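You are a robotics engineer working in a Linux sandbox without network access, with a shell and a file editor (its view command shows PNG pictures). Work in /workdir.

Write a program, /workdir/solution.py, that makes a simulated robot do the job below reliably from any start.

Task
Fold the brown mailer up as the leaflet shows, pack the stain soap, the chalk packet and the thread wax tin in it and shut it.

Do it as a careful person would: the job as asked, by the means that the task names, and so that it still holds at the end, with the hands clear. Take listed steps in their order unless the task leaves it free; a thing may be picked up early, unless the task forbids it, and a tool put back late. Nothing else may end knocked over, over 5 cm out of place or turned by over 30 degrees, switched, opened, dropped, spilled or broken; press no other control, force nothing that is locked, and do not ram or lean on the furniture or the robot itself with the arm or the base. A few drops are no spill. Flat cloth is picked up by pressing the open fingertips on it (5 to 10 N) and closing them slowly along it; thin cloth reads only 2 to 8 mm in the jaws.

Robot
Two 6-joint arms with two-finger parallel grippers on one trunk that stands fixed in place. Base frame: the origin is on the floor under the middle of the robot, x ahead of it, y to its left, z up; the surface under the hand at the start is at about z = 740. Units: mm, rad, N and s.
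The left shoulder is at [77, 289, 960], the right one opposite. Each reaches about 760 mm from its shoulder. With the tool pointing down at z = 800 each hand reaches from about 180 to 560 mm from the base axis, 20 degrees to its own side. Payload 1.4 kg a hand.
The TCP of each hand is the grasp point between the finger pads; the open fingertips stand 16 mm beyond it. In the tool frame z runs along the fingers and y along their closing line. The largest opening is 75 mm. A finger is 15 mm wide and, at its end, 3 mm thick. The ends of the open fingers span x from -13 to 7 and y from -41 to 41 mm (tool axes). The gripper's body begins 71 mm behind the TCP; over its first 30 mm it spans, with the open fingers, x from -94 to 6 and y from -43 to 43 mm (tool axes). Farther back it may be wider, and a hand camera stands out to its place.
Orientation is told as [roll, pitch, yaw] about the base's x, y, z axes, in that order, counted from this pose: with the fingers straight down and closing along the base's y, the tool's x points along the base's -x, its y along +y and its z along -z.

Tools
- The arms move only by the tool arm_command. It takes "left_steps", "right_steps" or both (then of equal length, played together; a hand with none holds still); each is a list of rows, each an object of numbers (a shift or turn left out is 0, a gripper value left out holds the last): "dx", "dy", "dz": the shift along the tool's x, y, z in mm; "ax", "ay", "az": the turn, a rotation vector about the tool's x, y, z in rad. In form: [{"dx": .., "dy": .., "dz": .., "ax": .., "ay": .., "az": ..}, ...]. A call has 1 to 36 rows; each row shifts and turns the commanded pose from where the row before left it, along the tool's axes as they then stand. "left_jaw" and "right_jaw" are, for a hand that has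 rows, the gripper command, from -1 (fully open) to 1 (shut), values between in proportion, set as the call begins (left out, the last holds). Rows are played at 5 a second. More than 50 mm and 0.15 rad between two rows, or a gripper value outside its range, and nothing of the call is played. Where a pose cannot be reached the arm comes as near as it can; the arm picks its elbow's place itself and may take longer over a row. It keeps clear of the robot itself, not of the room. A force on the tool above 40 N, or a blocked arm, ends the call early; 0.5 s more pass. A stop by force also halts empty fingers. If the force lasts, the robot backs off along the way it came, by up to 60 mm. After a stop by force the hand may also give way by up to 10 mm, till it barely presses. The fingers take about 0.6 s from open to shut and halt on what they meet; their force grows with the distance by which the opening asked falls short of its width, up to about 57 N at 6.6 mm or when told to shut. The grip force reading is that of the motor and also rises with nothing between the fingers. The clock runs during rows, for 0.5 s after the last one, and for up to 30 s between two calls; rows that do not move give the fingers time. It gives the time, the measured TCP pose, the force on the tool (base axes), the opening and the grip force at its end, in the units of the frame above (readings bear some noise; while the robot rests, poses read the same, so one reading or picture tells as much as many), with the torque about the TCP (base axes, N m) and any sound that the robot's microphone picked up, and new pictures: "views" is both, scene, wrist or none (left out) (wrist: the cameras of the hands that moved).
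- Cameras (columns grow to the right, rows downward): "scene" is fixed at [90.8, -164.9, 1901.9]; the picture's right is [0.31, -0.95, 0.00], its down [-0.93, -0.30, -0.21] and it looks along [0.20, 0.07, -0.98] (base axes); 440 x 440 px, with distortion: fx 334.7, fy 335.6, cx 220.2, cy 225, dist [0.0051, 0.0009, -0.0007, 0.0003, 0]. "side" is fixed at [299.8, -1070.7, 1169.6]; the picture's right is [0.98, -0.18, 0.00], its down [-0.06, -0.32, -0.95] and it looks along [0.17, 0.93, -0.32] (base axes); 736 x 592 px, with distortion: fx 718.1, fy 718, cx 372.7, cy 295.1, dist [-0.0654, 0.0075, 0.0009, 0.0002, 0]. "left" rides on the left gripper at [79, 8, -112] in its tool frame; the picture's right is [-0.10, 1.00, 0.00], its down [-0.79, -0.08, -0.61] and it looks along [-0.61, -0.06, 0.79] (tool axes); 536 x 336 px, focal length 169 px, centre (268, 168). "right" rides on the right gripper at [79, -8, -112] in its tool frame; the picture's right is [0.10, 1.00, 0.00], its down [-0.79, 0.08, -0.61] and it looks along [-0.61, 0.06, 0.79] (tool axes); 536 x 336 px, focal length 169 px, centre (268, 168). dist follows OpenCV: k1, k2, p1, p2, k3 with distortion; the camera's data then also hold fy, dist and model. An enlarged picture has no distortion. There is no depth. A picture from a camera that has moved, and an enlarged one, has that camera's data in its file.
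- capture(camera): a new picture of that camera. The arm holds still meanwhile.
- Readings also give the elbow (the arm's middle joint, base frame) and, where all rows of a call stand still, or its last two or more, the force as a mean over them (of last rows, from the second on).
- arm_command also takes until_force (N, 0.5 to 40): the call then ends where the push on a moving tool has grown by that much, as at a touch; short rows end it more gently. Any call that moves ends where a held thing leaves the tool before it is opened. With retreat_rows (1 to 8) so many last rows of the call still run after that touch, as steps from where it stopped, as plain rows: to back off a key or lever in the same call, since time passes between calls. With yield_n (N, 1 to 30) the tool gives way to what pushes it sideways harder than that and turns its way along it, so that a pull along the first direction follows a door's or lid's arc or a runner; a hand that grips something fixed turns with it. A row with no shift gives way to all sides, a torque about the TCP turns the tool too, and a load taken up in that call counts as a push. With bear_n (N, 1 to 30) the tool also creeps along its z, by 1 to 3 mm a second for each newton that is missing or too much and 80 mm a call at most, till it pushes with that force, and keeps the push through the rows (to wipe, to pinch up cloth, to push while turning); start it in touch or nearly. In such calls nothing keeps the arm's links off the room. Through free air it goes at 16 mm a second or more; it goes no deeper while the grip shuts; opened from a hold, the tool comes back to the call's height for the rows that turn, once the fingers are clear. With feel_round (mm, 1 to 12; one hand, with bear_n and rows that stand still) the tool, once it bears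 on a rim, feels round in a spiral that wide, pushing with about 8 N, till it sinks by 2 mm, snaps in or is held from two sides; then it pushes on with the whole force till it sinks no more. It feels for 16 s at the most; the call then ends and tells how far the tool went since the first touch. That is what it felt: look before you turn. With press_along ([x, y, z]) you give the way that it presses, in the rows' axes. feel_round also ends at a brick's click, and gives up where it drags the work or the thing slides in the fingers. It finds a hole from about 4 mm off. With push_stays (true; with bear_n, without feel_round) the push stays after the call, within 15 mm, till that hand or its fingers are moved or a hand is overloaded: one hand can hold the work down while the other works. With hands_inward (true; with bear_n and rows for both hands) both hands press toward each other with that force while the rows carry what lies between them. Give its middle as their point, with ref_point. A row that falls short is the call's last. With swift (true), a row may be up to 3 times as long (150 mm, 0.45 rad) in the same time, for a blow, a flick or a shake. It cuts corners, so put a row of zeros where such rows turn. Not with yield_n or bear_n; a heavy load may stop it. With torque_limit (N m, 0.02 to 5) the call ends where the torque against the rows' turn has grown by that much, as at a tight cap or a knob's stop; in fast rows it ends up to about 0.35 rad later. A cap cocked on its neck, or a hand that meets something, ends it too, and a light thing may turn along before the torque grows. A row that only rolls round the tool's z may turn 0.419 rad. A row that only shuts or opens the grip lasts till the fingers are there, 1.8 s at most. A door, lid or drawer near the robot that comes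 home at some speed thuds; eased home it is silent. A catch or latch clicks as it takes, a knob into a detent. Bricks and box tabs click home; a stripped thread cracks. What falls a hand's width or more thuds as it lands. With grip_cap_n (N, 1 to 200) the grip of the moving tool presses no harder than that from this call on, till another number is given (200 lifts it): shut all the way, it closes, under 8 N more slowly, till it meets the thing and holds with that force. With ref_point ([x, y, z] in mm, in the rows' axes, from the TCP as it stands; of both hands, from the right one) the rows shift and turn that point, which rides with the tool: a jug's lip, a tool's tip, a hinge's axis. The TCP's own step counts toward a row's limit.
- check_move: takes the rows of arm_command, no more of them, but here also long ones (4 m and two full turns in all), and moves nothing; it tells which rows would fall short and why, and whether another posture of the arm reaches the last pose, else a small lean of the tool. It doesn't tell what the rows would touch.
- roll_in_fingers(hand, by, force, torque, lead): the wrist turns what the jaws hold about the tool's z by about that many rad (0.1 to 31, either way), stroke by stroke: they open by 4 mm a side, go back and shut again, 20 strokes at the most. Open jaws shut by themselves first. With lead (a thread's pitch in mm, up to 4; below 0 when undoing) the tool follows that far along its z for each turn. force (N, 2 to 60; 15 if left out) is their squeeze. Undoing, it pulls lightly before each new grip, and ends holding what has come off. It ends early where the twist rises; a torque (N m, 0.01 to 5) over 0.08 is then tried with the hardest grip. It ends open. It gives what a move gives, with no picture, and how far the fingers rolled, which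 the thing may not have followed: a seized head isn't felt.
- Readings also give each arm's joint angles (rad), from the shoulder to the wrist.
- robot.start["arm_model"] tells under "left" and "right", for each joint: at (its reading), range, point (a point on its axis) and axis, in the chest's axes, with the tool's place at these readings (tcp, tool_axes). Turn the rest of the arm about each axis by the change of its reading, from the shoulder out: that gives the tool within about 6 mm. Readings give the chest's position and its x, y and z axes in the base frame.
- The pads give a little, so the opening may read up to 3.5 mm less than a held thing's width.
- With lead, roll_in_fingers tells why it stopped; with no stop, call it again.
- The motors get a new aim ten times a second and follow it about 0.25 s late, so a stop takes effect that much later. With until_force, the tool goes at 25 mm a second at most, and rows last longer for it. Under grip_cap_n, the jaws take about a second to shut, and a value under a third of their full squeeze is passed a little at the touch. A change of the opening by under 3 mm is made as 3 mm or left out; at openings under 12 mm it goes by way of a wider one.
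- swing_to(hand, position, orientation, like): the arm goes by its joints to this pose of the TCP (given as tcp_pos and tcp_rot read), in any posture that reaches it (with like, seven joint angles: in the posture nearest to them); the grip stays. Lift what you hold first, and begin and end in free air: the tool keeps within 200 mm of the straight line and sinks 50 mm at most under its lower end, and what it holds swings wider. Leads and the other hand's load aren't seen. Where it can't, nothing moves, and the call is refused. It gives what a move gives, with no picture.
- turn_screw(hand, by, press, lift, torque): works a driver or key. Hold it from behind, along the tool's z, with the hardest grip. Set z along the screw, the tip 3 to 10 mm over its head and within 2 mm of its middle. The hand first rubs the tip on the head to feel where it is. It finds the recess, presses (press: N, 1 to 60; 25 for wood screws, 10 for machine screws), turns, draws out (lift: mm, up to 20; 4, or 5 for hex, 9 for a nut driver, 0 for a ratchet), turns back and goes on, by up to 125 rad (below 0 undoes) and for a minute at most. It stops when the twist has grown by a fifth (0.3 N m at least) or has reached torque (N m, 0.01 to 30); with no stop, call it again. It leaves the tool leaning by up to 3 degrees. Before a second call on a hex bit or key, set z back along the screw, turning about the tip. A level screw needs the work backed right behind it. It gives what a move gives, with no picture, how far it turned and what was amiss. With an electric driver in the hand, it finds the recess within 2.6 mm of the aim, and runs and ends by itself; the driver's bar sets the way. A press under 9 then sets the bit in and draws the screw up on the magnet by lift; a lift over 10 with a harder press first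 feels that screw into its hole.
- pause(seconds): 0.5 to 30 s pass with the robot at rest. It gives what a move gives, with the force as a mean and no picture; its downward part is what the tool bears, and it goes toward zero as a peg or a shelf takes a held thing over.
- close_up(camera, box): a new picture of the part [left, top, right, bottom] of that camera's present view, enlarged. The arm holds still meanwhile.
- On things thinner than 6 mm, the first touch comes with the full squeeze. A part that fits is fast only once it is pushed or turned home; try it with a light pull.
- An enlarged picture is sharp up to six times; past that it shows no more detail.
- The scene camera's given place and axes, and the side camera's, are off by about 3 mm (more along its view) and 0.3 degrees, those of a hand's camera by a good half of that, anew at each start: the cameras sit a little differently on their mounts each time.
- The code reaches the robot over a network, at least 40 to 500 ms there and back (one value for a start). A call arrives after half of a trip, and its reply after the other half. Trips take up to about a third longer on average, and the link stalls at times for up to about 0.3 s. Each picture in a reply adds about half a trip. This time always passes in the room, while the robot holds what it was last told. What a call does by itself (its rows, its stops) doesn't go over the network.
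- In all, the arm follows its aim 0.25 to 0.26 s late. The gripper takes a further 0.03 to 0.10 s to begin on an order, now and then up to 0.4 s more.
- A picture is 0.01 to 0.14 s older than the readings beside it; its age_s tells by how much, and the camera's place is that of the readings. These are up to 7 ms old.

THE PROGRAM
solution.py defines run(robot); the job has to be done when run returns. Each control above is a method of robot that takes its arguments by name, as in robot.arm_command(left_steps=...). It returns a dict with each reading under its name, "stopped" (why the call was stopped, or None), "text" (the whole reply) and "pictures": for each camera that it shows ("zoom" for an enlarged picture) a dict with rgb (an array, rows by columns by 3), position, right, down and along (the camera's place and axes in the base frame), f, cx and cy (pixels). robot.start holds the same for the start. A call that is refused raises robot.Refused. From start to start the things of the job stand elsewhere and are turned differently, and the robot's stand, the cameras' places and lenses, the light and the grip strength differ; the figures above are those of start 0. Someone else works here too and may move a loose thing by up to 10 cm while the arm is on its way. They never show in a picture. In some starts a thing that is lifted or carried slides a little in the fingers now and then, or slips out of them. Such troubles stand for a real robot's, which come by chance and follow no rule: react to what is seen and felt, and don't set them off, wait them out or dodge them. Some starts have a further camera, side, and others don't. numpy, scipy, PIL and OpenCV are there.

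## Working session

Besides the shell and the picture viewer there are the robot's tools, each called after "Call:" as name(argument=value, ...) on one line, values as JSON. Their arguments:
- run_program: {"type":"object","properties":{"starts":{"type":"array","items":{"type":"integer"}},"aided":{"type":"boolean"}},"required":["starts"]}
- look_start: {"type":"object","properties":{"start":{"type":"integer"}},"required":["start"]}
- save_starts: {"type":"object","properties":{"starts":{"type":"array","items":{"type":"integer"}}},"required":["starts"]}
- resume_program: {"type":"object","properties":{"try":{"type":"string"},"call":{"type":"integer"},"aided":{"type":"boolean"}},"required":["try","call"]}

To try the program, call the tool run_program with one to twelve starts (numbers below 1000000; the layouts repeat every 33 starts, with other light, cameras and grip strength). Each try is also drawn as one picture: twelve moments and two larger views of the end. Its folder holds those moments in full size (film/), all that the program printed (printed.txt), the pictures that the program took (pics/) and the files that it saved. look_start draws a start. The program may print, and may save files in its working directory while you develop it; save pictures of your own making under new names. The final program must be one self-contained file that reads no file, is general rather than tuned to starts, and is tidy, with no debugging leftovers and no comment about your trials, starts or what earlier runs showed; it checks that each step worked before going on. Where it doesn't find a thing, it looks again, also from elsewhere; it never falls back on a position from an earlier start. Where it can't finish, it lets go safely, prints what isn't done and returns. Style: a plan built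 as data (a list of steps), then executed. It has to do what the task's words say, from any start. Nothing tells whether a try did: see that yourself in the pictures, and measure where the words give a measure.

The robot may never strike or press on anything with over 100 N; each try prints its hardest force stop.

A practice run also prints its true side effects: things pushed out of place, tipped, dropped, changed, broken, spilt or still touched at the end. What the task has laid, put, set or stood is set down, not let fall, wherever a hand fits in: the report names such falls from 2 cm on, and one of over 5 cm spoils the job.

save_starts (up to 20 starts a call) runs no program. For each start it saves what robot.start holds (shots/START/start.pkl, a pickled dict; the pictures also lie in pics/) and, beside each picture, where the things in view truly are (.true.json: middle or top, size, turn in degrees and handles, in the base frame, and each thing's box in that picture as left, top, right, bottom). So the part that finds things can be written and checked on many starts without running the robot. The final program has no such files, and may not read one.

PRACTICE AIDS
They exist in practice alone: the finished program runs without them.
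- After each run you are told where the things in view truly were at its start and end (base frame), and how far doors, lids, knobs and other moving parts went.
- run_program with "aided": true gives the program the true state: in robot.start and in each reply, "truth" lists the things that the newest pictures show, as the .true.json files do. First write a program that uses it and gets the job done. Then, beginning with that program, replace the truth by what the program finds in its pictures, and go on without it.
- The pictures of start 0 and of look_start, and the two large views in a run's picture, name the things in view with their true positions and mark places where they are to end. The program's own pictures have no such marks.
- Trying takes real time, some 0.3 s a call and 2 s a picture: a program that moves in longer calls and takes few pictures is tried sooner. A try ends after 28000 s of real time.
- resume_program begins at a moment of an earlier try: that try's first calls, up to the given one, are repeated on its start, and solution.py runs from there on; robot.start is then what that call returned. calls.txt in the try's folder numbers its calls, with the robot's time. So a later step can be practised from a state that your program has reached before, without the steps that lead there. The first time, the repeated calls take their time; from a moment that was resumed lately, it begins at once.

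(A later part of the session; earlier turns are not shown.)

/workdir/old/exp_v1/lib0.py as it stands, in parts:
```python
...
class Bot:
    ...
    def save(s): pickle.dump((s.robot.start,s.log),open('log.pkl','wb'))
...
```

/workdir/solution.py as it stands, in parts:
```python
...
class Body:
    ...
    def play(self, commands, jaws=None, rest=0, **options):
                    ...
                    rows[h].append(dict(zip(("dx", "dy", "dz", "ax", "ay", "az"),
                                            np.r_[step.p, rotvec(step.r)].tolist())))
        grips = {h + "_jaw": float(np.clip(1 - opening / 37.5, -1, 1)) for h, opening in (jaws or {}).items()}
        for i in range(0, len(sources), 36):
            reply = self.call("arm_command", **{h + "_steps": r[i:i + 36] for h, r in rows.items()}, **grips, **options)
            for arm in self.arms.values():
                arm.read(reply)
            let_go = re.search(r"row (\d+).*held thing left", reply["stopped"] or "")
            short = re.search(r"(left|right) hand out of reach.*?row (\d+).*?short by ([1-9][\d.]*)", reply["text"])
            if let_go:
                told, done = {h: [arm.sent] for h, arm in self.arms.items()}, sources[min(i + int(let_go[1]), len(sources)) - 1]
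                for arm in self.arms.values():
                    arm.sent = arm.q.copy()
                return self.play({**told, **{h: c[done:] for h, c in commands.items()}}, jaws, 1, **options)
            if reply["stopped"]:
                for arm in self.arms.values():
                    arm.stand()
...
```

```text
truly, parts that move: brown mailer left inner wall turns from 90 (shut) to 0 (open) degrees: 0 at the start, -0.2 to 108.6 on the way, 88.3 at the end; brown mailer left wall top turns from 90 (shut) to 0 (open) degrees: 0 at the start, -0.1 to 99.2 on the way, 91.1 at the end; brown mailer front wall turns from 90 (shut) to 0 (open) degrees: 0 at the start, -2.1 to 142.8 on the way, 89.4 at the end; brown mailer left outer wall turns from 90 (shut) to 0 (open) degrees: 0 at the start, -0.1 to 90.4 on the way, 89.6 at the end; brown mailer right outer wall turns from 90 (shut) to 0 (open) degrees: 0 at the start, -0.1 to 90.6 on the way, 89.6 at the end; brown mailer right front ear turns from 90 (shut) to 0 (open) degrees: -0 at the start, -17.5 to 154.6 on the way, 89.5 at the end; brown mailer left front ear turns from 90 (shut) to 0 (open) degrees: -0 at the start, -17.5 to 156.5 on the way, 89.6 at the end; brown mailer right wall top turns from 90 (shut) to 0 (open) degrees: 0 at the start, -0.4 to 94 on the way, 89.5 at the end
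Trouble at 'clear the table round the blank': the chalk packet is not between the fingers.
Trouble at 'fold the right ears in': the right front ear stands at 68 degrees.
The mailer is folded, packed and shut.

start 176: the program ran to its end; ended at 1371 s after 711 calls; force stops 1, the hardest at 40 N; side effects: none; picture: runs/151_start176/film.png
truly, at the start (base frame, mm): brown mailer middle [386.0, 27.0, 741.0], turned -90.0 degrees; stain soap middle [673.0, 365.0, 749.0], turned -121.0 degrees; brown mailer inside top [390.0, 27.0, 743.0], turned -90.0 degrees; chalk packet middle [663.0, 255.0, 748.0], turned 104.0 degrees; thread wax tin middle [617.0, -275.0, 748.0], turned -91.0 degrees; brown mailer right front ear middle [291.0, -100.0, 741.0], turned to -0.0 degrees (shut 90.0, open 0.0); brown mailer right outer wall middle [385.0, -111.0, 741.0], turned to 0.0 degrees (shut 90.0, open 0.0); brown mailer right wall top middle [385.0, -149.0, 741.0], turned to 0.0 degrees (shut 90.0, open 0.0); brown mailer right inner wall middle [385.0, -186.0, 741.0], turned to 0.0 degrees (shut 90.0, open 0.0); brown mailer front wall middle [290.0, 27.0, 741.0], turned to 0.0 degrees (shut 90.0, open 0.0); brown mailer right back ear middle [480.0, -101.0, 741.0], turned to 0.0 degrees (shut 90.0, open 0.0); brown mailer back wall middle [482.0, 27.0, 741.0], turned to -0.0 degrees (shut 90.0, open 0.0); brown mailer right lid wing middle [576.0, -92.0, 741.0], turned to 0.0 degrees (shut 90.0, open 0.0); brown mailer left front ear middle [292.0, 155.0, 741.0], turned to -0.0 degrees (shut 90.0, open 0.0); brown mailer left outer wall middle [386.0, 165.0, 741.0], turned to 0.0 degrees (shut 90.0, open 0.0); brown mailer left inner wall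 middle [387.0, 240.0, 741.0], turned to 0.0 degrees (shut 90.0, open 0.0)
truly, at the end (base frame, mm): brown mailer middle [390.0, -8.0, 741.0], turned -94.0 degrees; stain soap middle [396.0, 51.0, 752.0], turned 173.0 degrees; brown mailer inside top [394.0, -8.0, 743.0], turned -94.0 degrees; chalk packet middle [371.0, -7.0, 751.0], turned 85.0 degrees; thread wax tin middle [410.0, -64.0, 751.0], turned -98.0 degrees; brown mailer right wall top middle [383.0, -108.0, 811.0], turned to 89.5 degrees (shut 90.0, open 0.0); brown mailer left wall top middle [397.0, 92.0, 810.0], turned to 93.5 degrees (shut 90.0, open 0.0); brown mailer right front ear middle [349.0, -105.0, 775.0], turned to 89.5 degrees (shut 90.0, open 0.0); brown mailer left front ear middle [363.0, 94.0, 775.0], turned to 89.7 degrees (shut 90.0, open 0.0); brown mailer right outer wall middle [383.0, -111.0, 776.0], turned to 89.6 degrees (shut 90.0, open 0.0); brown mailer right lid wing middle [385.0, -99.0, 782.0], turned to 91.1 degrees (shut 90.0, open 0.0); brown mailer right inner wall middle [384.0, -104.0, 777.0], turned to 90.0 degrees (shut 90.0, open 0.0); brown mailer left outer wall middle [397.0, 95.0, 776.0], turned to 89.6 degrees (shut 90.0, open 0.0); brown mailer left lid wing middle [398.0, 83.0, 782.0], turned to 92.2 degrees (shut 90.0, open 0.0); brown mailer left inner wall middle [397.0, 88.0, 776.0], turned to 85.9 degrees (shut 90.0, open 0.0); brown mailer right back ear middle [417.0, -110.0, 774.0], turned to 89.6 degrees (shut 90.0, open 0.0)
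truly, parts that move: brown mailer right front ear turns from 90 (shut) to 0 (open) degrees: -0 at the start, -13.5 to 152.4 on the way, 89.5 at the end; brown mailer right outer wall turns from 90 (shut) to 0 (open) degrees: 0 at the start, -0.1 to 90.4 on the way, 89.6 at the end; brown mailer right wall top turns from 90 (shut) to 0 (open) degrees: 0 at the start, -0.4 to 98.8 on the way, 89.5 at the end; brown mailer right inner wall turns from 90 (shut) to 0 (open) degrees: 0 at the start, -0.2 to 110.1 on the way, 90 at the end; brown mailer front wall turns from 90 (shut) to 0 (open) degrees: 0 at the start, -1.6 to 141.5 on the way, 89.5 at the end; brown mailer right back ear turns from 90 (shut) to 0 (open) degrees: 0 at the start, -20.9 to 153.6 on the way, 89.6 at the end; brown mailer back wall turns from 90 (shut) to 0 (open) degrees: -0 at the start, -0 to 145.2 on the way, 90.7 at the end; brown mailer right lid wing turns from 90 (shut) to 0 (open) degrees: 0 at the start, 0 to 168.8 on the way, 91.1 at the end
Trouble at 'clear the table round the blank': an arm was stopped in row 2 (left hand): the force on the tool passed its limit at 40 N (the readings are from after the stop).
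The mailer is folded, packed and shut.

start 144: the program ran to its end; ended at 1274 s after 719 calls; force stops 0; side effects: none; picture: runs/151_start144/film.png
truly, at the start (base frame, mm): brown mailer middle [311.0, -117.0, 741.0], turned -88.0 degrees; stain soap middle [429.0, 141.0, 749.0], turned 67.0 degrees; brown mailer inside top [315.0, -116.0, 743.0], turned -88.0 degrees; chalk packet middle [594.0, 304.0, 748.0], turned -32.0 degrees; thread wax tin middle [523.0, -338.0, 748.0], turned -7.0 degrees; brown mailer left inner wall middle [302.0, 96.0, 741.0], turned to 0.0 degrees (shut 90.0, open 0.0); brown mailer left wall top middle [304.0, 59.0, 741.0], turned to 0.0 degrees (shut 90.0, open 0.0); brown mailer front wall middle [216.0, -121.0, 741.0], turned to 0.0 degrees (shut 90.0, open 0.0); brown mailer left outer wall middle [306.0, 21.0, 741.0], turned to 0.0 degrees (shut 90.0, open 0.0); brown mailer right outer wall middle [317.0, -255.0, 741.0], turned to 0.0 degrees (shut 90.0, open 0.0); brown mailer right front ear middle [222.0, -248.0, 741.0], turned to -0.0 degrees (shut 90.0, open 0.0); brown mailer right wall top middle [319.0, -292.0, 741.0], turned to 0.0 degrees (shut 90.0, open 0.0); brown mailer left back ear middle [401.0, 15.0, 741.0], turned to 0.0 degrees (shut 90.0, open 0.0); brown mailer left front ear middle [211.0, 7.0, 741.0], turned to -0.0 degrees (shut 90.0, open 0.0); brown mailer back wall middle [407.0, -113.0, 741.0], turned to -0.0 degrees (shut 90.0, open 0.0); brown mailer right back ear middle [411.0, -240.0, 741.0], turned to 0.0 degrees (shut 90.0, open 0.0)
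truly, at the end (base frame, mm): brown mailer middle [386.0, 10.0, 741.0], turned -89.0 degrees; stain soap middle [391.0, 69.0, 752.0], turned 179.0 degrees; brown mailer inside top [390.0, 10.0, 743.0], turned -89.0 degrees; chalk packet middle [367.0, 10.0, 751.0], turned 1.0 degrees; thread wax tin middle [412.0, -44.0, 751.0], turned -2.0 degrees; brown mailer left wall top middle [385.0, 110.0, 810.0], turned to 90.4 degrees (shut 90.0, open 0.0); brown mailer right wall top middle [388.0, -90.0, 811.0], turned to 90.2 degrees (shut 90.0, open 0.0); brown mailer left front ear middle [350.0, 109.0, 775.0], turned to 89.6 degrees (shut 90.0, open 0.0); brown mailer right front ear middle [354.0, -91.0, 775.0], turned to 89.5 degrees (shut 90.0, open 0.0); brown mailer left outer wall middle [385.0, 113.0, 776.0], turned to 89.6 degrees (shut 90.0, open 0.0); brown mailer left lid wing middle [386.0, 101.0, 782.0], turned to 90.7 degrees (shut 90.0, open 0.0); brown mailer left inner wall middle [385.0, 106.0, 776.0], turned to 89.0 degrees (shut 90.0, open 0.0); brown mailer right outer wall middle [388.0, -94.0, 776.0], turned to 89.6 degrees (shut 90.0, open 0.0); brown mailer right lid wing middle [389.0, -82.0, 782.0], turned to 89.9 degrees (shut 90.0, open 0.0); brown mailer right inner wall middle [388.0, -87.0, 776.0], turned to 89.2 degrees (shut 90.0, open 0.0); brown mailer left back ear middle [418.0, 110.0, 774.0], turned to 89.6 degrees (shut 90.0, open 0.0)
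truly, parts that move: brown mailer left inner wall turns from 90 (shut) to 0 (open) degrees: 0 at the start, -0.1 to 109.6 on the way, 89 at the end; brown mailer left wall top turns from 90 (shut) to 0 (open) degrees: 0 at the start, -0.1 to 98.3 on the way, 90.4 at the end; brown mailer front wall turns from 90 (shut) to 0 (open) degrees: 0 at the start, -2.1 to 144.1 on the way, 89.3 at the end; brown mailer left outer wall turns from 90 (shut) to 0 (open) degrees: 0 at the start, -0.1 to 90.4 on the way, 89.6 at the end; brown mailer right outer wall turns from 90 (shut) to 0 (open) degrees: 0 at the start, -0.1 to 90.4 on the way, 89.6 at the end; brown mailer right front ear turns from 90 (shut) to 0 (open) degrees: -0 at the start, -21 to 139.2 on the way, 89.5 at the end; brown mailer right wall top turns from 90 (shut) to 0 (open) degrees: 0 at the start, -0.6 to 97.8 on the way, 90.2 at the end; brown mailer left back ear turns from 90 (shut) to 0 (open) degrees: 0 at the start, -24.5 to 161.2 on the way, 89.6 at the end
Trouble at 'pack the stain soap': the stain soap is not between the fingers.
The mailer is folded, packed and shut.

start 145: the program ran to its end; ended at 1230 s after 710 calls; force stops 0; side effects: none; picture: runs/151_start145/film.png
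truly, at the start (base frame, mm): brown mailer middle [575.0, 57.0, 741.0], turned 74.0 degrees; stain soap middle [492.0, 430.0, 749.0], turned -114.0 degrees; brown mailer inside top [571.0, 58.0, 743.0], turned 74.0 degrees; chalk packet middle [411.0, 336.0, 748.0], turned 73.0 degrees; thread wax tin middle [502.0, -341.0, 748.0], turned -134.0 degrees; brown mailer left lid wing middle [359.0, -3.0, 741.0], turned to 0.0 degrees (shut 90.0, open 0.0); brown mailer right lid wing middle [424.0, 224.0, 741.0], turned to 0.0 degrees (shut 90.0, open 0.0); brown mailer tuck flap middle [305.0, 136.0, 741.0], turned to -0.0 degrees (shut 90.0, open 0.0); brown mailer left back ear middle [448.0, -39.0, 741.0], turned to 0.0 degrees (shut 90.0, open 0.0); brown mailer lid middle [392.0, 110.0, 741.0], turned to -0.0 degrees (shut 90.0, open 0.0); brown mailer right back ear middle [519.0, 206.0, 741.0], turned to 0.0 degrees (shut 90.0, open 0.0); brown mailer back wall middle [482.0, 84.0, 741.0], turned to -0.0 degrees (shut 90.0, open 0.0); brown mailer left wall top middle [526.0, -112.0, 741.0], turned to 0.0 degrees (shut 90.0, open 0.0); brown mailer left inner wall middle [515.0, -147.0, 741.0], turned to 0.0 degrees (shut 90.0, open 0.0); brown mailer left outer wall middle [536.0, -75.0, 741.0], turned to 0.0 degrees (shut 90.0, open 0.0); brown mailer right outer wall middle [613.0, 190.0, 741.0], turned to 0.0 degrees (shut 90.0, open 0.0)
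truly, at the end (base frame, mm): brown mailer middle [364.0, -6.0, 741.0], turned -89.0 degrees; stain soap middle [364.0, 54.0, 752.0], turned 179.0 degrees; brown mailer inside top [368.0, -5.0, 743.0], turned -89.0 degrees; chalk packet middle [350.0, -7.0, 751.0], turned 91.0 degrees; thread wax tin middle [396.0, -61.0, 751.0], turned -128.0 degrees; brown mailer right wall top middle [365.0, -106.0, 811.0], turned to 90.3 degrees (shut 90.0, open 0.0); brown mailer left wall top middle [362.0, 95.0, 810.0], turned to 92.7 degrees (shut 90.0, open 0.0); brown mailer right front ear middle [331.0, -106.0, 775.0], turned to 89.5 degrees (shut 90.0, open 0.0); brown mailer left front ear middle [328.0, 94.0, 775.0], turned to 89.5 degrees (shut 90.0, open 0.0); brown mailer left outer wall middle [362.0, 98.0, 776.0], turned to 89.6 degrees (shut 90.0, open 0.0); brown mailer right outer wall middle [365.0, -109.0, 776.0], turned to 89.6 degrees (shut 90.0, open 0.0); brown mailer right lid wing middle [366.0, -98.0, 782.0], turned to 89.9 degrees (shut 90.0, open 0.0); brown mailer left lid wing middle [363.0, 86.0, 782.0], turned to 90.3 degrees (shut 90.0, open 0.0); brown mailer right inner wall middle [365.0, -102.0, 776.0], turned to 89.1 degrees (shut 90.0, open 0.0); brown mailer left inner wall middle [362.0, 91.0, 776.0], turned to 86.7 degrees (shut 90.0, open 0.0); brown mailer left back ear middle [396.0, 95.0, 774.0], turned to 89.6 degrees (shut 90.0, open 0.0)
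truly, parts that move: brown mailer left lid wing turns from 90 (shut) to 0 (open) degrees: 0 at the start, 0 to 168.7 on the way, 90.3 at the end; brown mailer right lid wing turns from 90 (shut) to 0 (open) degrees: 0 at the start, 0 to 167.9 on the way, 89.9 at the end; brown mailer tuck flap turns from 90 (shut) to 0 (open) degrees: -0 at the start, -0.1 to 117 on the way, 88.1 at the end; brown mailer left back ear turns from 90 (shut) to 0 (open) degrees: 0 at the start, -22.6 to 155.7 on the way, 89.6 at the end; brown mailer lid turns from 90 (shut) to 0 (open) degrees: -0 at the start, -10.9 to 91.5 on the way, 91.5 at the end; brown mailer right back ear turns from 90 (shut) to 0 (open) degrees: 0 at the start, -22.6 to 153.9 on the way, 89.6 at the end; brown mailer back wall turns from 90 (shut) to 0 (open) degrees: -0 at the start, -0 to 145.8 on the way, 90.7 at the end; brown mailer left wall top turns from 90 (shut) to 0 (open) degrees: 0 at the start, -0.1 to 99.6 on the way, 92.7 at the end
Trouble at 'fold the left ears in': the left front ear stands at 72 degrees.
The mailer is folded, packed and shut.

start 146: the program ran to its end; ended at 1326 s after 677 calls; force stops 0; side effects: none; picture: runs/151_start146/film.png
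truly, at the start (base frame, mm): brown mailer middle [464.0, -52.0, 741.0], turned 4.0 degrees; stain soap middle [251.0, 278.0, 749.0], turned -108.0 degrees; brown mailer inside top [464.0, -48.0, 743.0], turned 4.0 degrees; chalk packet middle [346.0, 364.0, 748.0], turned -63.0 degrees; thread wax tin middle [315.0, -324.0, 748.0], turned 17.0 degrees; brown mailer left lid wing middle [334.0, 131.0, 741.0], turned to 0.0 degrees (shut 90.0, open 0.0); brown mailer left back ear middle [331.0, 35.0, 741.0], turned to 0.0 degrees (shut 90.0, open 0.0); brown mailer left front ear middle [343.0, -154.0, 741.0], turned to -0.0 degrees (shut 90.0, open 0.0); brown mailer left wall top middle [288.0, -63.0, 741.0], turned to 0.0 degrees (shut 90.0, open 0.0); brown mailer left outer wall middle [326.0, -60.0, 741.0], turned to 0.0 degrees (shut 90.0, open 0.0); brown mailer left inner wall middle [251.0, -65.0, 741.0], turned to 0.0 degrees (shut 90.0, open 0.0); brown mailer lid middle [452.0, 138.0, 741.0], turned to -0.0 degrees (shut 90.0, open 0.0); brown mailer back wall middle [458.0, 44.0, 741.0], turned to -0.0 degrees (shut 90.0, open 0.0); brown mailer tuck flap middle [446.0, 229.0, 741.0], turned to -0.0 degrees (shut 90.0, open 0.0); brown mailer front wall middle [470.0, -147.0, 741.0], turned to 0.0 degrees (shut 90.0, open 0.0); brown mailer right lid wing middle [570.0, 146.0, 741.0], turned to 0.0 degrees (shut 90.0, open 0.0)
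truly, at the end (base frame, mm): brown mailer middle [383.0, -5.0, 741.0], turned -89.0 degrees; stain soap middle [385.0, 52.0, 752.0], turned 179.0 degrees; brown mailer inside top [387.0, -5.0, 743.0], turned -89.0 degrees; chalk packet middle [369.0, -6.0, 751.0], turned -179.0 degrees; thread wax tin middle [415.0, -58.0, 751.0], turned 80.0 degrees; brown mailer left wall top middle [381.0, 95.0, 811.0], turned to 90.2 degrees (shut 90.0, open 0.0); brown mailer right wall top middle [385.0, -105.0, 811.0], turned to 89.2 degrees (shut 90.0, open 0.0); brown mailer left front ear middle [347.0, 95.0, 775.0], turned to 89.5 degrees (shut 90.0, open 0.0); brown mailer left outer wall middle [381.0, 99.0, 776.0], turned to 89.6 degrees (shut 90.0, open 0.0); brown mailer right front ear middle [350.0, -106.0, 775.0], turned to 89.5 degrees (shut 90.0, open 0.0); brown mailer left lid wing middle [382.0, 87.0, 782.0], turned to 91.0 degrees (shut 90.0, open 0.0); brown mailer left inner wall middle [381.0, 92.0, 776.0], turned to 89.2 degrees (shut 90.0, open 0.0); brown mailer right outer wall middle [385.0, -108.0, 776.0], turned to 89.6 degrees (shut 90.0, open 0.0); brown mailer right lid wing middle [385.0, -96.0, 782.0], turned to 91.2 degrees (shut 90.0, open 0.0); brown mailer right inner wall middle [385.0, -101.0, 777.0], turned to 90.2 degrees (shut 90.0, open 0.0); brown mailer left back ear middle [414.0, 96.0, 774.0], turned to 89.6 degrees (shut 90.0, open 0.0)
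truly, parts that move: brown mailer left lid wing turns from 90 (shut) to 0 (open) degrees: 0 at the start, 0 to 168.9 on the way, 91 at the end; brown mailer left back ear turns from 90 (shut) to 0 (open) degrees: 0 at the start, -24.5 to 160.3 on the way, 89.6 at the end; brown mailer left front ear turns from 90 (shut) to 0 (open) degrees: -0 at the start, -10.4 to 154.1 on the way, 89.5 at the end; brown mailer left wall top turns from 90 (shut) to 0 (open) degrees: 0 at the start, -0.1 to 98.4 on the way, 90.2 at the end; brown mailer left outer wall turns from 90 (shut) to 0 (open) degrees: 0 at the start, -0.1 to 90.4 on the way, 89.6 at the end; brown mailer left inner wall turns from 90 (shut) to 0 (open) degrees: 0 at the start, -0.3 to 110 on the way, 89.2 at the end; brown mailer lid turns from 90 (shut) to 0 (open) degrees: -0 at the start, -12.3 to 91.2 on the way, 91.2 at the end; brown mailer back wall turns from 90 (shut) to 0 (open) degrees: -0 at the start, -0.1 to 146.5 on the way, 91 at the end
The mailer is folded, packed and shut.

start 147: the program ran to its end; ended at 1267 s after 707 calls; force stops 0; side effects: none; picture: runs/151_start147/film.png
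truly, at the start (base frame, mm): brown mailer middle [542.0, -129.0, 741.0], turned 70.0 degrees; stain soap middle [411.0, 228.0, 749.0], turned -74.0 degrees; brown mailer inside top [538.0, -128.0, 743.0], turned 70.0 degrees; chalk packet middle [438.0, 368.0, 748.0], turned 98.0 degrees; thread wax tin middle [419.0, -490.0, 748.0], turned 159.0 degrees; brown mailer left lid wing middle [322.0, -175.0, 741.0], turned to 0.0 degrees (shut 90.0, open 0.0); brown mailer lid middle [363.0, -64.0, 741.0], turned to -0.0 degrees (shut 90.0, open 0.0); brown mailer tuck flap middle [277.0, -33.0, 741.0], turned to -0.0 degrees (shut 90.0, open 0.0); brown mailer right lid wing middle [403.0, 47.0, 741.0], turned to 0.0 degrees (shut 90.0, open 0.0); brown mailer left back ear middle [409.0, -217.0, 741.0], turned to 0.0 degrees (shut 90.0, open 0.0); brown mailer back wall middle [451.0, -96.0, 741.0], turned to -0.0 degrees (shut 90.0, open 0.0); brown mailer right back ear middle [496.0, 23.0, 741.0], turned to 0.0 degrees (shut 90.0, open 0.0); brown mailer left outer wall middle [494.0, -259.0, 741.0], turned to 0.0 degrees (shut 90.0, open 0.0); brown mailer left wall top middle [481.0, -295.0, 741.0], turned to 0.0 degrees (shut 90.0, open 0.0); brown mailer left inner wall middle [469.0, -330.0, 741.0], turned to 0.0 degrees (shut 90.0, open 0.0); brown mailer right wall top middle [602.0, 36.0, 741.0], turned to 0.0 degrees (shut 90.0, open 0.0)
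truly, at the end (base frame, mm): brown mailer middle [370.0, -3.0, 741.0], turned -89.0 degrees; stain soap middle [375.0, 55.0, 752.0], turned -2.0 degrees; brown mailer inside top [374.0, -3.0, 743.0], turned -89.0 degrees; chalk packet middle [353.0, -6.0, 751.0], turned 91.0 degrees; thread wax tin middle [398.0, -58.0, 751.0], turned -171.0 degrees; brown mailer left wall top middle [368.0, 98.0, 811.0], turned to 90.0 degrees (shut 90.0, open 0.0); brown mailer right wall top middle [373.0, -103.0, 811.0], turned to 89.7 degrees (shut 90.0, open 0.0); brown mailer left front ear middle [334.0, 97.0, 775.0], turned to 89.6 degrees (shut 90.0, open 0.0); brown mailer right front ear middle [339.0, -104.0, 775.0], turned to 89.5 degrees (shut 90.0, open 0.0); brown mailer left outer wall middle [368.0, 101.0, 776.0], turned to 89.6 degrees (shut 90.0, open 0.0); brown mailer left lid wing middle [369.0, 89.0, 782.0], turned to 91.0 degrees (shut 90.0, open 0.0); brown mailer left inner wall middle [368.0, 94.0, 777.0], turned to 89.4 degrees (shut 90.0, open 0.0); brown mailer right outer wall middle [373.0, -106.0, 776.0], turned to 89.6 degrees (shut 90.0, open 0.0); brown mailer right lid wing middle [374.0, -95.0, 782.0], turned to 89.9 degrees (shut 90.0, open 0.0); brown mailer right inner wall middle [373.0, -99.0, 777.0], turned to 89.8 degrees (shut 90.0, open 0.0); brown mailer left back ear middle [401.0, 98.0, 774.0], turned to 89.6 degrees (shut 90.0, open 0.0)
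truly, parts that move: brown mailer left lid wing turns from 90 (shut) to 0 (open) degrees: 0 at the start, 0 to 169.2 on the way, 91 at the end; brown mailer lid turns from 90 (shut) to 0 (open) degrees: -0 at the start, -10.3 to 91.4 on the way, 91.4 at the end; brown mailer tuck flap turns from 90 (shut) to 0 (open) degrees: -0 at the start, -0 to 125.3 on the way, 88.2 at the end; brown mailer right lid wing turns from 90 (shut) to 0 (open) degrees: 0 at the start, 0 to 168.3 on the way, 89.9 at the end; brown mailer left back ear turns from 90 (shut) to 0 (open) degrees: 0 at the start, -26.8 to 161.7 on the way, 89.6 at the end; brown mailer back wall turns from 90 (shut) to 0 (open) degrees: -0 at the start, -0 to 147.2 on the way, 90.8 at the end; brown mailer right back ear turns from 90 (shut) to 0 (open) degrees: 0 at the start, -26.8 to 160.4 on the way, 89.6 at the end; brown mailer left outer wall turns from 90 (shut) to 0 (open) degrees: 0 at the start, -0.1 to 90.4 on the way, 89.6 at the end
Trouble at 'fold the right ears in': the right front ear stands at 72 degrees.
The mailer is folded, packed and shut.

start 148: the program ran to its end; ended at 1421 s after 728 calls; force stops 0; side effects: none; picture: runs/151_start148/film.png
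truly, at the start (base frame, mm): brown mailer middle [400.0, 20.0, 741.0], turned -94.0 degrees; stain soap middle [265.0, 259.0, 749.0], turned 139.0 degrees; brown mailer inside top [404.0, 19.0, 743.0], turned -94.0 degrees; chalk packet middle [455.0, 340.0, 748.0], turned -10.0 degrees; thread wax tin middle [433.0, -374.0, 748.0], turned -42.0 degrees; brown mailer right front ear middle [296.0, -100.0, 741.0], turned to -0.0 degrees (shut 90.0, open 0.0); brown mailer right outer wall middle [389.0, -118.0, 741.0], turned to 0.0 degrees (shut 90.0, open 0.0); brown mailer right wall top middle [387.0, -156.0, 741.0], turned to 0.0 degrees (shut 90.0, open 0.0); brown mailer front wall middle [304.0, 27.0, 741.0], turned to 0.0 degrees (shut 90.0, open 0.0); brown mailer right inner wall middle [384.0, -193.0, 741.0], turned to 0.0 degrees (shut 90.0, open 0.0); brown mailer left front ear middle [315.0, 154.0, 741.0], turned to -0.0 degrees (shut 90.0, open 0.0); brown mailer left inner wall middle [416.0, 232.0, 741.0], turned to 0.0 degrees (shut 90.0, open 0.0); brown mailer left wall top middle [413.0, 195.0, 741.0], turned to 0.0 degrees (shut 90.0, open 0.0); brown mailer right back ear middle [485.0, -115.0, 741.0], turned to 0.0 degrees (shut 90.0, open 0.0); brown mailer left outer wall middle [410.0, 157.0, 741.0], turned to 0.0 degrees (shut 90.0, open 0.0); brown mailer back wall middle [496.0, 12.0, 741.0], turned to -0.0 degrees (shut 90.0, open 0.0)
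truly, at the end (base frame, mm): brown mailer middle [384.0, 3.0, 741.0], turned -91.0 degrees; stain soap middle [383.0, 61.0, 752.0], turned 176.0 degrees; brown mailer inside top [388.0, 3.0, 743.0], turned -91.0 degrees; chalk packet middle [365.0, 4.0, 751.0], turned -2.0 degrees; thread wax tin middle [414.0, -49.0, 751.0], turned -31.0 degrees; brown mailer left wall top middle [386.0, 104.0, 811.0], turned to 90.1 degrees (shut 90.0, open 0.0); brown mailer right wall top middle [382.0, -97.0, 811.0], turned to 89.3 degrees (shut 90.0, open 0.0); brown mailer left front ear middle [352.0, 104.0, 775.0], turned to 89.6 degrees (shut 90.0, open 0.0); brown mailer right front ear middle [348.0, -96.0, 775.0], turned to 89.5 degrees (shut 90.0, open 0.0); brown mailer left outer wall middle [386.0, 107.0, 776.0], turned to 89.6 degrees (shut 90.0, open 0.0); brown mailer right outer wall middle [382.0, -100.0, 776.0], turned to 89.6 degrees (shut 90.0, open 0.0); brown mailer left lid wing middle [387.0, 95.0, 782.0], turned to 90.1 degrees (shut 90.0, open 0.0); brown mailer right lid wing middle [383.0, -88.0, 782.0], turned to 90.3 degrees (shut 90.0, open 0.0); brown mailer left inner wall middle [386.0, 100.0, 777.0], turned to 89.3 degrees (shut 90.0, open 0.0); brown mailer right inner wall middle [382.0, -93.0, 777.0], turned to 90.1 degrees (shut 90.0, open 0.0); brown mailer right back ear middle [415.0, -97.0, 774.0], turned to 89.6 degrees (shut 90.0, open 0.0)
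truly, parts that move: brown mailer right front ear turns from 90 (shut) to 0 (open) degrees: -0 at the start, -14.4 to 151.6 on the way, 89.5 at the end; brown mailer right outer wall turns from 90 (shut) to 0 (open) degrees: 0 at the start, -0.1 to 90.6 on the way, 89.6 at the end; brown mailer right wall top turns from 90 (shut) to 0 (open) degrees: 0 at the start, -0.4 to 97.8 on the way, 89.3 at the end; brown mailer front wall turns from 90 (shut) to 0 (open) degrees: 0 at the start, -2.4 to 141.9 on the way, 89.5 at the end; brown mailer right inner wall turns from 90 (shut) to 0 (open) degrees: 0 at the start, 0 to 110.4 on the way, 90.1 at the end; brown mailer left front ear turns from 90 (shut) to 0 (open) degrees: -0 at the start, -14.4 to 154.8 on the way, 89.6 at the end; brown mailer left inner wall turns from 90 (shut) to 0 (open) degrees: 0 at the start, -0.1 to 108.4 on the way, 89.3 at the end; brown mailer left wall top turns from 90 (shut) to 0 (open) degrees: 0 at the start, 0 to 98.6 on the way, 90.1 at the end
Trouble at 'fold the right ears in': the right front ear stands at 73 degrees.
The mailer is folded, packed and shut.

start 150: the program ran to its end; ended at 1415 s after 773 calls; force stops 0; side effects: none; picture: runs/151_start150/film.png
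truly, at the start (base frame, mm): brown mailer middle [351.0, -47.0, 741.0], turned -65.0 degrees; stain soap middle [490.0, 276.0, 749.0], turned 51.0 degrees; brown mailer inside top [354.0, -46.0, 743.0], turned -65.0 degrees; chalk packet middle [321.0, 420.0, 748.0], turned -106.0 degrees; thread wax tin middle [267.0, -390.0, 748.0], turned -175.0 degrees; brown mailer left inner wall middle [261.0, 146.0, 741.0], turned to 0.0 degrees (shut 90.0, open 0.0); brown mailer left wall top middle [277.0, 112.0, 741.0], turned to 0.0 degrees (shut 90.0, open 0.0); brown mailer front wall middle [264.0, -87.0, 741.0], turned to 0.0 degrees (shut 90.0, open 0.0); brown mailer right front ear middle [318.0, -203.0, 741.0], turned to -0.0 degrees (shut 90.0, open 0.0); brown mailer left outer wall middle [293.0, 78.0, 741.0], turned to 0.0 degrees (shut 90.0, open 0.0); brown mailer right outer wall middle [409.0, -173.0, 741.0], turned to 0.0 degrees (shut 90.0, open 0.0); brown mailer left back ear middle [383.0, 108.0, 741.0], turned to 0.0 degrees (shut 90.0, open 0.0); brown mailer right wall top middle [424.0, -207.0, 741.0], turned to 0.0 degrees (shut 90.0, open 0.0); brown mailer left front ear middle [211.0, 29.0, 741.0], turned to -0.0 degrees (shut 90.0, open 0.0); brown mailer right inner wall middle [440.0, -241.0, 741.0], turned to 0.0 degrees (shut 90.0, open 0.0); brown mailer back wall middle [438.0, -7.0, 741.0], turned to -0.0 degrees (shut 90.0, open 0.0)
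truly, at the end (base frame, mm): brown mailer middle [372.0, -13.0, 741.0], turned -90.0 degrees; stain soap middle [379.0, 47.0, 752.0], turned -1.0 degrees; brown mailer inside top [376.0, -13.0, 743.0], turned -90.0 degrees; chalk packet middle [358.0, -14.0, 751.0], turned -90.0 degrees; thread wax tin middle [404.0, -68.0, 751.0], turned -155.0 degrees; brown mailer left wall top middle [372.0, 87.0, 811.0], turned to 90.2 degrees (shut 90.0, open 0.0); brown mailer right wall top middle [372.0, -113.0, 811.0], turned to 89.7 degrees (shut 90.0, open 0.0); brown mailer left front ear middle [338.0, 87.0, 775.0], turned to 89.6 degrees (shut 90.0, open 0.0); brown mailer right front ear middle [338.0, -113.0, 775.0], turned to 89.5 degrees (shut 90.0, open 0.0); brown mailer left outer wall middle [372.0, 90.0, 776.0], turned to 89.6 degrees (shut 90.0, open 0.0); brown mailer right outer wall middle [372.0, -117.0, 776.0], turned to 89.6 degrees (shut 90.0, open 0.0); brown mailer left lid wing middle [373.0, 79.0, 782.0], turned to 90.6 degrees (shut 90.0, open 0.0); brown mailer right lid wing middle [373.0, -104.0, 782.0], turned to 91.5 degrees (shut 90.0, open 0.0); brown mailer left inner wall middle [372.0, 83.0, 776.0], turned to 89.2 degrees (shut 90.0, open 0.0); brown mailer right inner wall middle [372.0, -109.0, 777.0], turned to 89.7 degrees (shut 90.0, open 0.0); brown mailer left back ear middle [406.0, 87.0, 774.0], turned to 89.6 degrees (shut 90.0, open 0.0)
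truly, parts that move: brown mailer left inner wall turns from 90 (shut) to 0 (open) degrees: 0 at the start, -0.1 to 109.7 on the way, 89.2 at the end; brown mailer left wall top turns from 90 (shut) to 0 (open) degrees: 0 at the start, -0.1 to 99 on the way, 90.2 at the end; brown mailer front wall turns from 90 (shut) to 0 (open) degrees: 0 at the start, -2 to 140.9 on the way, 89.5 at the end; brown mailer right front ear turns from 90 (shut) to 0 (open) degrees: -0 at the start, -12.2 to 156.6 on the way, 89.5 at the end; brown mailer left outer wall turns from 90 (shut) to 0 (open) degrees: 0 at the start, -0.1 to 90.5 on the way, 89.6 at the end; brown mailer right outer wall turns from 90 (shut) to 0 (open) degrees: 0 at the start, -0.1 to 90.6 on the way, 89.6 at the end; brown mailer left back ear turns from 90 (shut) to 0 (open) degrees: 0 at the start, -25.5 to 162.8 on the way, 89.6 at the end; brown mailer right wall top turns from 90 (shut) to 0 (open) degrees: 0 at the start, -0.5 to 98.3 on the way, 89.7 at the end
Trouble at 'clear the table round the blank': the stain soap is not between the fingers.
Trouble at 'clear the table round the blank': the stain soap is not between the fingers.
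Trouble at 'fold the right ears in': the right front ear stands at 74 degrees.
Trouble at 'fold the left ears in': the left front ear stands at 72 degrees.
The mailer is folded, packed and shut.

start 184: the program ran to its end; ended at 1284 s after 707 calls; force stops 1, the hardest at 40 N; side effects: none; picture: runs/151_start184/film.png
truly, at the start (base frame, mm): brown mailer middle [335.0, 25.0, 741.0], turned -99.0 degrees; stain soap middle [568.0, 381.0, 749.0], turned 24.0 degrees; brown mailer inside top [339.0, 24.0, 743.0], turned -99.0 degrees; chalk packet middle [430.0, 423.0, 748.0], turned 159.0 degrees; thread wax tin middle [271.0, -393.0, 748.0], turned 34.0 degrees; brown mailer right front ear middle [222.0, -87.0, 741.0], turned to -0.0 degrees (shut 90.0, open 0.0); brown mailer front wall middle [240.0, 39.0, 741.0], turned to 0.0 degrees (shut 90.0, open 0.0); brown mailer right outer wall middle [314.0, -111.0, 741.0], turned to 0.0 degrees (shut 90.0, open 0.0); brown mailer right wall top middle [308.0, -149.0, 741.0], turned to 0.0 degrees (shut 90.0, open 0.0); brown mailer left inner wall middle [367.0, 236.0, 741.0], turned to 0.0 degrees (shut 90.0, open 0.0); brown mailer left wall top middle [361.0, 199.0, 741.0], turned to 0.0 degrees (shut 90.0, open 0.0); brown mailer left outer wall middle [355.0, 162.0, 741.0], turned to 0.0 degrees (shut 90.0, open 0.0); brown mailer left front ear middle [260.0, 165.0, 741.0], turned to -0.0 degrees (shut 90.0, open 0.0); brown mailer right inner wall middle [303.0, -186.0, 741.0], turned to 0.0 degrees (shut 90.0, open 0.0); brown mailer right back ear middle [409.0, -115.0, 741.0], turned to 0.0 degrees (shut 90.0, open 0.0); brown mailer back wall middle [430.0, 11.0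, 741.0], turned to -0.0 degrees (shut 90.0, open 0.0)
truly, at the end (base frame, mm): brown mailer middle [379.0, -8.0, 741.0], turned -91.0 degrees; stain soap middle [385.0, 49.0, 752.0], turned -3.0 degrees; brown mailer inside top [383.0, -8.0, 743.0], turned -91.0 degrees; chalk packet middle [363.0, -7.0, 751.0], turned 179.0 degrees; thread wax tin middle [407.0, -62.0, 751.0], turned 55.0 degrees; brown mailer right wall top middle [378.0, -108.0, 811.0], turned to 89.2 degrees (shut 90.0, open 0.0); brown mailer left wall top middle [380.0, 92.0, 811.0], turned to 90.0 degrees (shut 90.0, open 0.0); brown mailer right front ear middle [344.0, -108.0, 775.0], turned to 89.5 degrees (shut 90.0, open 0.0); brown mailer left front ear middle [346.0, 93.0, 775.0], turned to 89.5 degrees (shut 90.0, open 0.0); brown mailer right outer wall middle [378.0, -111.0, 776.0], turned to 89.6 degrees (shut 90.0, open 0.0); brown mailer right lid wing middle [379.0, -99.0, 782.0], turned to 90.8 degrees (shut 90.0, open 0.0); brown mailer right inner wall middle [378.0, -104.0, 777.0], turned to 90.2 degrees (shut 90.0, open 0.0); brown mailer left outer wall middle [380.0, 96.0, 776.0], turned to 89.6 degrees (shut 90.0, open 0.0); brown mailer left lid wing middle [381.0, 84.0, 782.0], turned to 90.9 degrees (shut 90.0, open 0.0); brown mailer left inner wall middle [380.0, 89.0, 777.0], turned to 89.4 degrees (shut 90.0, open 0.0); brown mailer right back ear middle [411.0, -108.0, 774.0], turned to 89.6 degrees (shut 90.0, open 0.0)
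truly, parts that move: brown mailer right front ear turns from 90 (shut) to 0 (open) degrees: -0 at the start, -12.9 to 149.4 on the way, 89.5 at the end; brown mailer front wall turns from 90 (shut) to 0 (open) degrees: 0 at the start, -2.1 to 141.2 on the way, 89.4 at the end; brown mailer right outer wall turns from 90 (shut) to 0 (open) degrees: 0 at the start, -0.1 to 90.4 on the way, 89.6 at the end; brown mailer right wall top turns from 90 (shut) to 0 (open) degrees: 0 at the start, -0.5 to 97.9 on the way, 89.2 at the end; brown mailer left inner wall turns from 90 (shut) to 0 (open) degrees: 0 at the start, -0.1 to 110.1 on the way, 89.4 at the end; brown mailer left wall top turns from 90 (shut) to 0 (open) degrees: 0 at the start, -0.2 to 98.5 on the way, 90 at the end; brown mailer left outer wall turns from 90 (shut) to 0 (open) degrees: 0 at the start, -0.1 to 90.4 on the way, 89.6 at the end; brown mailer left front ear turns from 90 (shut) to 0 (open) degrees: -0 at the start, -12.9 to 154.4 on the way, 89.5 at the end
Trouble at 'crease the back wall': an arm was stopped in row 36 (left hand): the force on the tool passed its limit at 40 N (the readings are from after the stop).
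The mailer is folded, packed and shut.

start 413: the program ran to its end; ended at 1255 s after 712 calls; force stops 0; side effects: none; picture: runs/151_start413/film.png
truly, at the start (base frame, mm): brown mailer middle [551.0, 210.0, 741.0], turned 65.0 degrees; stain soap middle [641.0, 537.0, 749.0], turned -88.0 degrees; brown mailer inside top [547.0, 211.0, 743.0], turned 65.0 degrees; chalk packet middle [556.0, 517.0, 748.0], turned 42.0 degrees; thread wax tin middle [687.0, -256.0, 748.0], turned 53.0 degrees; brown mailer left lid wing middle [328.0, 182.0, 741.0], turned to 0.0 degrees (shut 90.0, open 0.0); brown mailer left back ear middle [412.0, 133.0, 741.0], turned to 0.0 degrees (shut 90.0, open 0.0); brown mailer left inner wall middle [462.0, 16.0, 741.0], turned to 0.0 degrees (shut 90.0, open 0.0); brown mailer left wall top middle [478.0, 50.0, 741.0], turned to 0.0 degrees (shut 90.0, open 0.0); brown mailer left outer wall middle [493.0, 84.0, 741.0], turned to 0.0 degrees (shut 90.0, open 0.0); brown mailer tuck flap middle [295.0, 327.0, 741.0], turned to -0.0 degrees (shut 90.0, open 0.0); brown mailer right lid wing middle [427.0, 397.0, 741.0], turned to 0.0 degrees (shut 90.0, open 0.0); brown mailer lid middle [378.0, 289.0, 741.0], turned to -0.0 degrees (shut 90.0, open 0.0); brown mailer back wall middle [464.0, 250.0, 741.0], turned to -0.0 degrees (shut 90.0, open 0.0); brown mailer left front ear middle [584.0, 54.0, 741.0], turned to -0.0 degrees (shut 90.0, open 0.0); brown mailer right back ear middle [518.0, 365.0, 741.0], turned to 0.0 degrees (shut 90.0, open 0.0)
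truly, at the end (base frame, mm): brown mailer middle [390.0, -7.0, 741.0], turned -86.0 degrees; stain soap middle [383.0, 52.0, 752.0], turned -178.0 degrees; brown mailer inside top [394.0, -6.0, 743.0], turned -86.0 degrees; chalk packet middle [368.0, -8.0, 751.0], turned 3.0 degrees; thread wax tin middle [419.0, -61.0, 751.0], turned 53.0 degrees; brown mailer right wall top middle [397.0, -107.0, 811.0], turned to 88.7 degrees (shut 90.0, open 0.0); brown mailer left wall top middle [384.0, 93.0, 810.0], turned to 92.5 degrees (shut 90.0, open 0.0); brown mailer right front ear middle [363.0, -109.0, 775.0], turned to 89.5 degrees (shut 90.0, open 0.0); brown mailer left front ear middle [350.0, 91.0, 775.0], turned to 89.6 degrees (shut 90.0, open 0.0); brown mailer right outer wall middle [397.0, -110.0, 776.0], turned to 89.6 degrees (shut 90.0, open 0.0); brown mailer right lid wing middle [397.0, -98.0, 782.0], turned to 91.1 degrees (shut 90.0, open 0.0); brown mailer left outer wall middle [384.0, 97.0, 776.0], turned to 89.6 degrees (shut 90.0, open 0.0); brown mailer left lid wing middle [386.0, 86.0, 782.0], turned to 89.2 degrees (shut 90.0, open 0.0); brown mailer right inner wall middle [396.0, -103.0, 777.0], turned to 90.7 degrees (shut 90.0, open 0.0); brown mailer left inner wall middle [384.0, 90.0, 776.0], turned to 86.9 degrees (shut 90.0, open 0.0); brown mailer left back ear middle [418.0, 95.0, 774.0], turned to 89.6 degrees (shut 90.0, open 0.0)
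truly, parts that move: brown mailer left lid wing turns from 90 (shut) to 0 (open) degrees: 0 at the start, 0 to 167.5 on the way, 89.2 at the end; brown mailer left back ear turns from 90 (shut) to 0 (open) degrees: 0 at the start, -24.9 to 154.5 on the way, 89.6 at the end; brown mailer left inner wall turns from 90 (shut) to 0 (open) degrees: 0 at the start, -0.1 to 109.6 on the way, 86.9 at the end; brown mailer left wall top turns from 90 (shut) to 0 (open) degrees: 0 at the start, 0 to 98.5 on the way, 92.5 at the end; brown mailer left outer wall turns from 90 (shut) to 0 (open) degrees: 0 at the start, -0.1 to 90.4 on the way, 89.6 at the end; brown mailer tuck flap turns from 90 (shut) to 0 (open) degrees: -0 at the start, -0 to 120.8 on the way, 88.3 at the end; brown mailer right lid wing turns from 90 (shut) to 0 (open) degrees: 0 at the start, 0 to 170.7 on the way, 91.1 at the end; brown mailer lid turns from 90 (shut) to 0 (open) degrees: -0 at the start, -10.1 to 91.4 on the way, 91.3 at the end
The mailer is folded, packed and shut.
```

```bash
cd /workdir && for d in runs/149_* runs/150_* runs/151_*; do cmp -s $d/solution.py solution.py || echo "differs $d"; done; echo compared
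cat runs/149_*/printed.txt runs/150_*/printed.txt runs/151_*/printed.txt | sed -E "s/^Trouble at '[^']*': //; s/[0-9]+/N/g; s/(left|right) //g; s/stain soap|chalk packet|thread wax tin/ITEM/" | sort | uniq -c | sort -rn
echo; grep -l "not between" runs/149_*/printed.txt runs/150_*/printed.txt runs/151_*/printed.txt | wc -l
sed -n 100,112p runs/151_start150/calls.txt | cut -c1-300
python3 - <<'E'
import glob, os
from PIL import Image, ImageDraw
ds=sorted(glob.glob('runs/151_start*'))
H=180
out=Image.new('RGB',(1520,H*6))
for k,d in enumerate(ds):
    x=(k%2)*760
    for p in sorted(glob.glob(d+'/pics/*.png'))[-3:]:
        i=Image.open(p).convert('RGB'); i=i.resize((int(i.width*H/i.height),H))
        out.paste(i,(x,(k//2)*H)); x+=i.width
    ImageDraw.Draw(out).text(((k%2)*760+3,(k//2)*H+3),d[9:],fill='yellow')
out.save('v/a.png')
E
```

```text
compared
     36 The mailer is folded, packed and shut.
     18 the front ear stands at N degrees.
     14 the ITEM is not between the fingers.
      7 an arm was stopped in row N (hand): the force on the tool passed its limit at N N (the readings are from after the stop).
      3 the side wall does not fold shut.
      1 the side flap has jammed between the fingers.
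      1 the hand has come to the end of its reach.
      1 the hand cannot reach [N. N. N.].
      1 The hand does not draw back freely: the hand cannot reach [N. N. N.].

12
100 180.7 s arm_command
101 181.5 s swing_to
102 182.5 s swing_to
103 182.6 s close_up
104 186.1 s arm_command
105 188.7 s arm_command
106 190.6 s arm_command
107 192.9 s arm_command
108 196.2 s arm_command
109 197.0 s swing_to
110 198.0 s swing_to
111 198.1 s close_up
112 201.6 s arm_command
```

View /workdir/v/a.png

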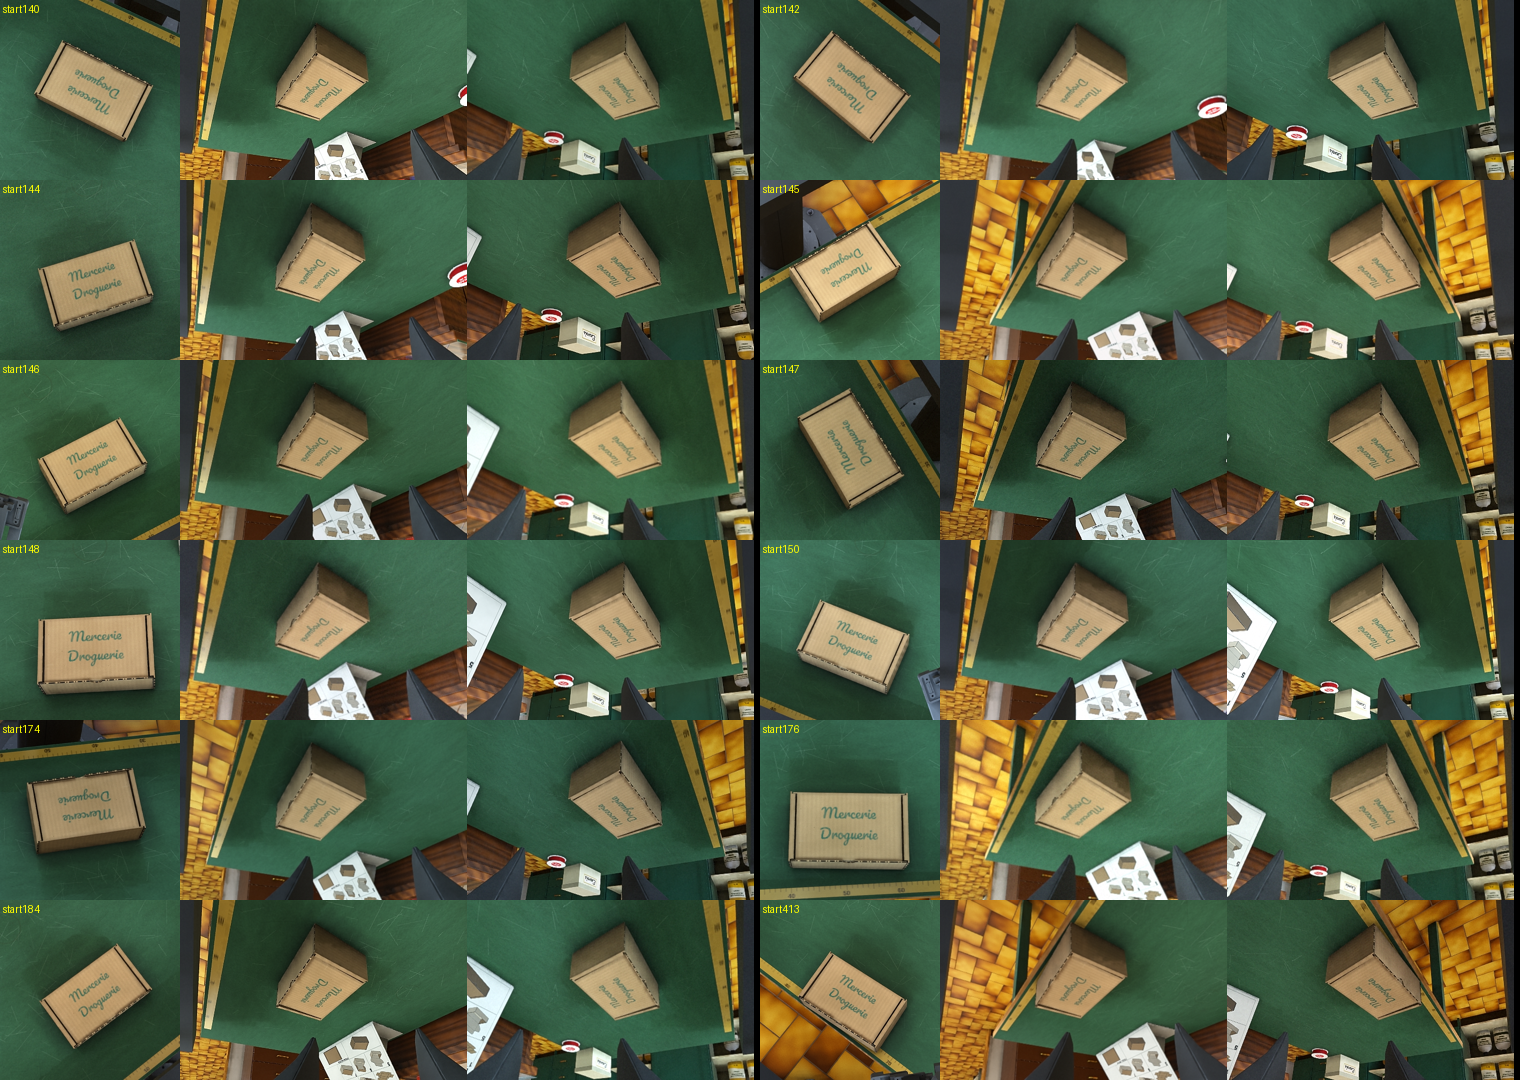

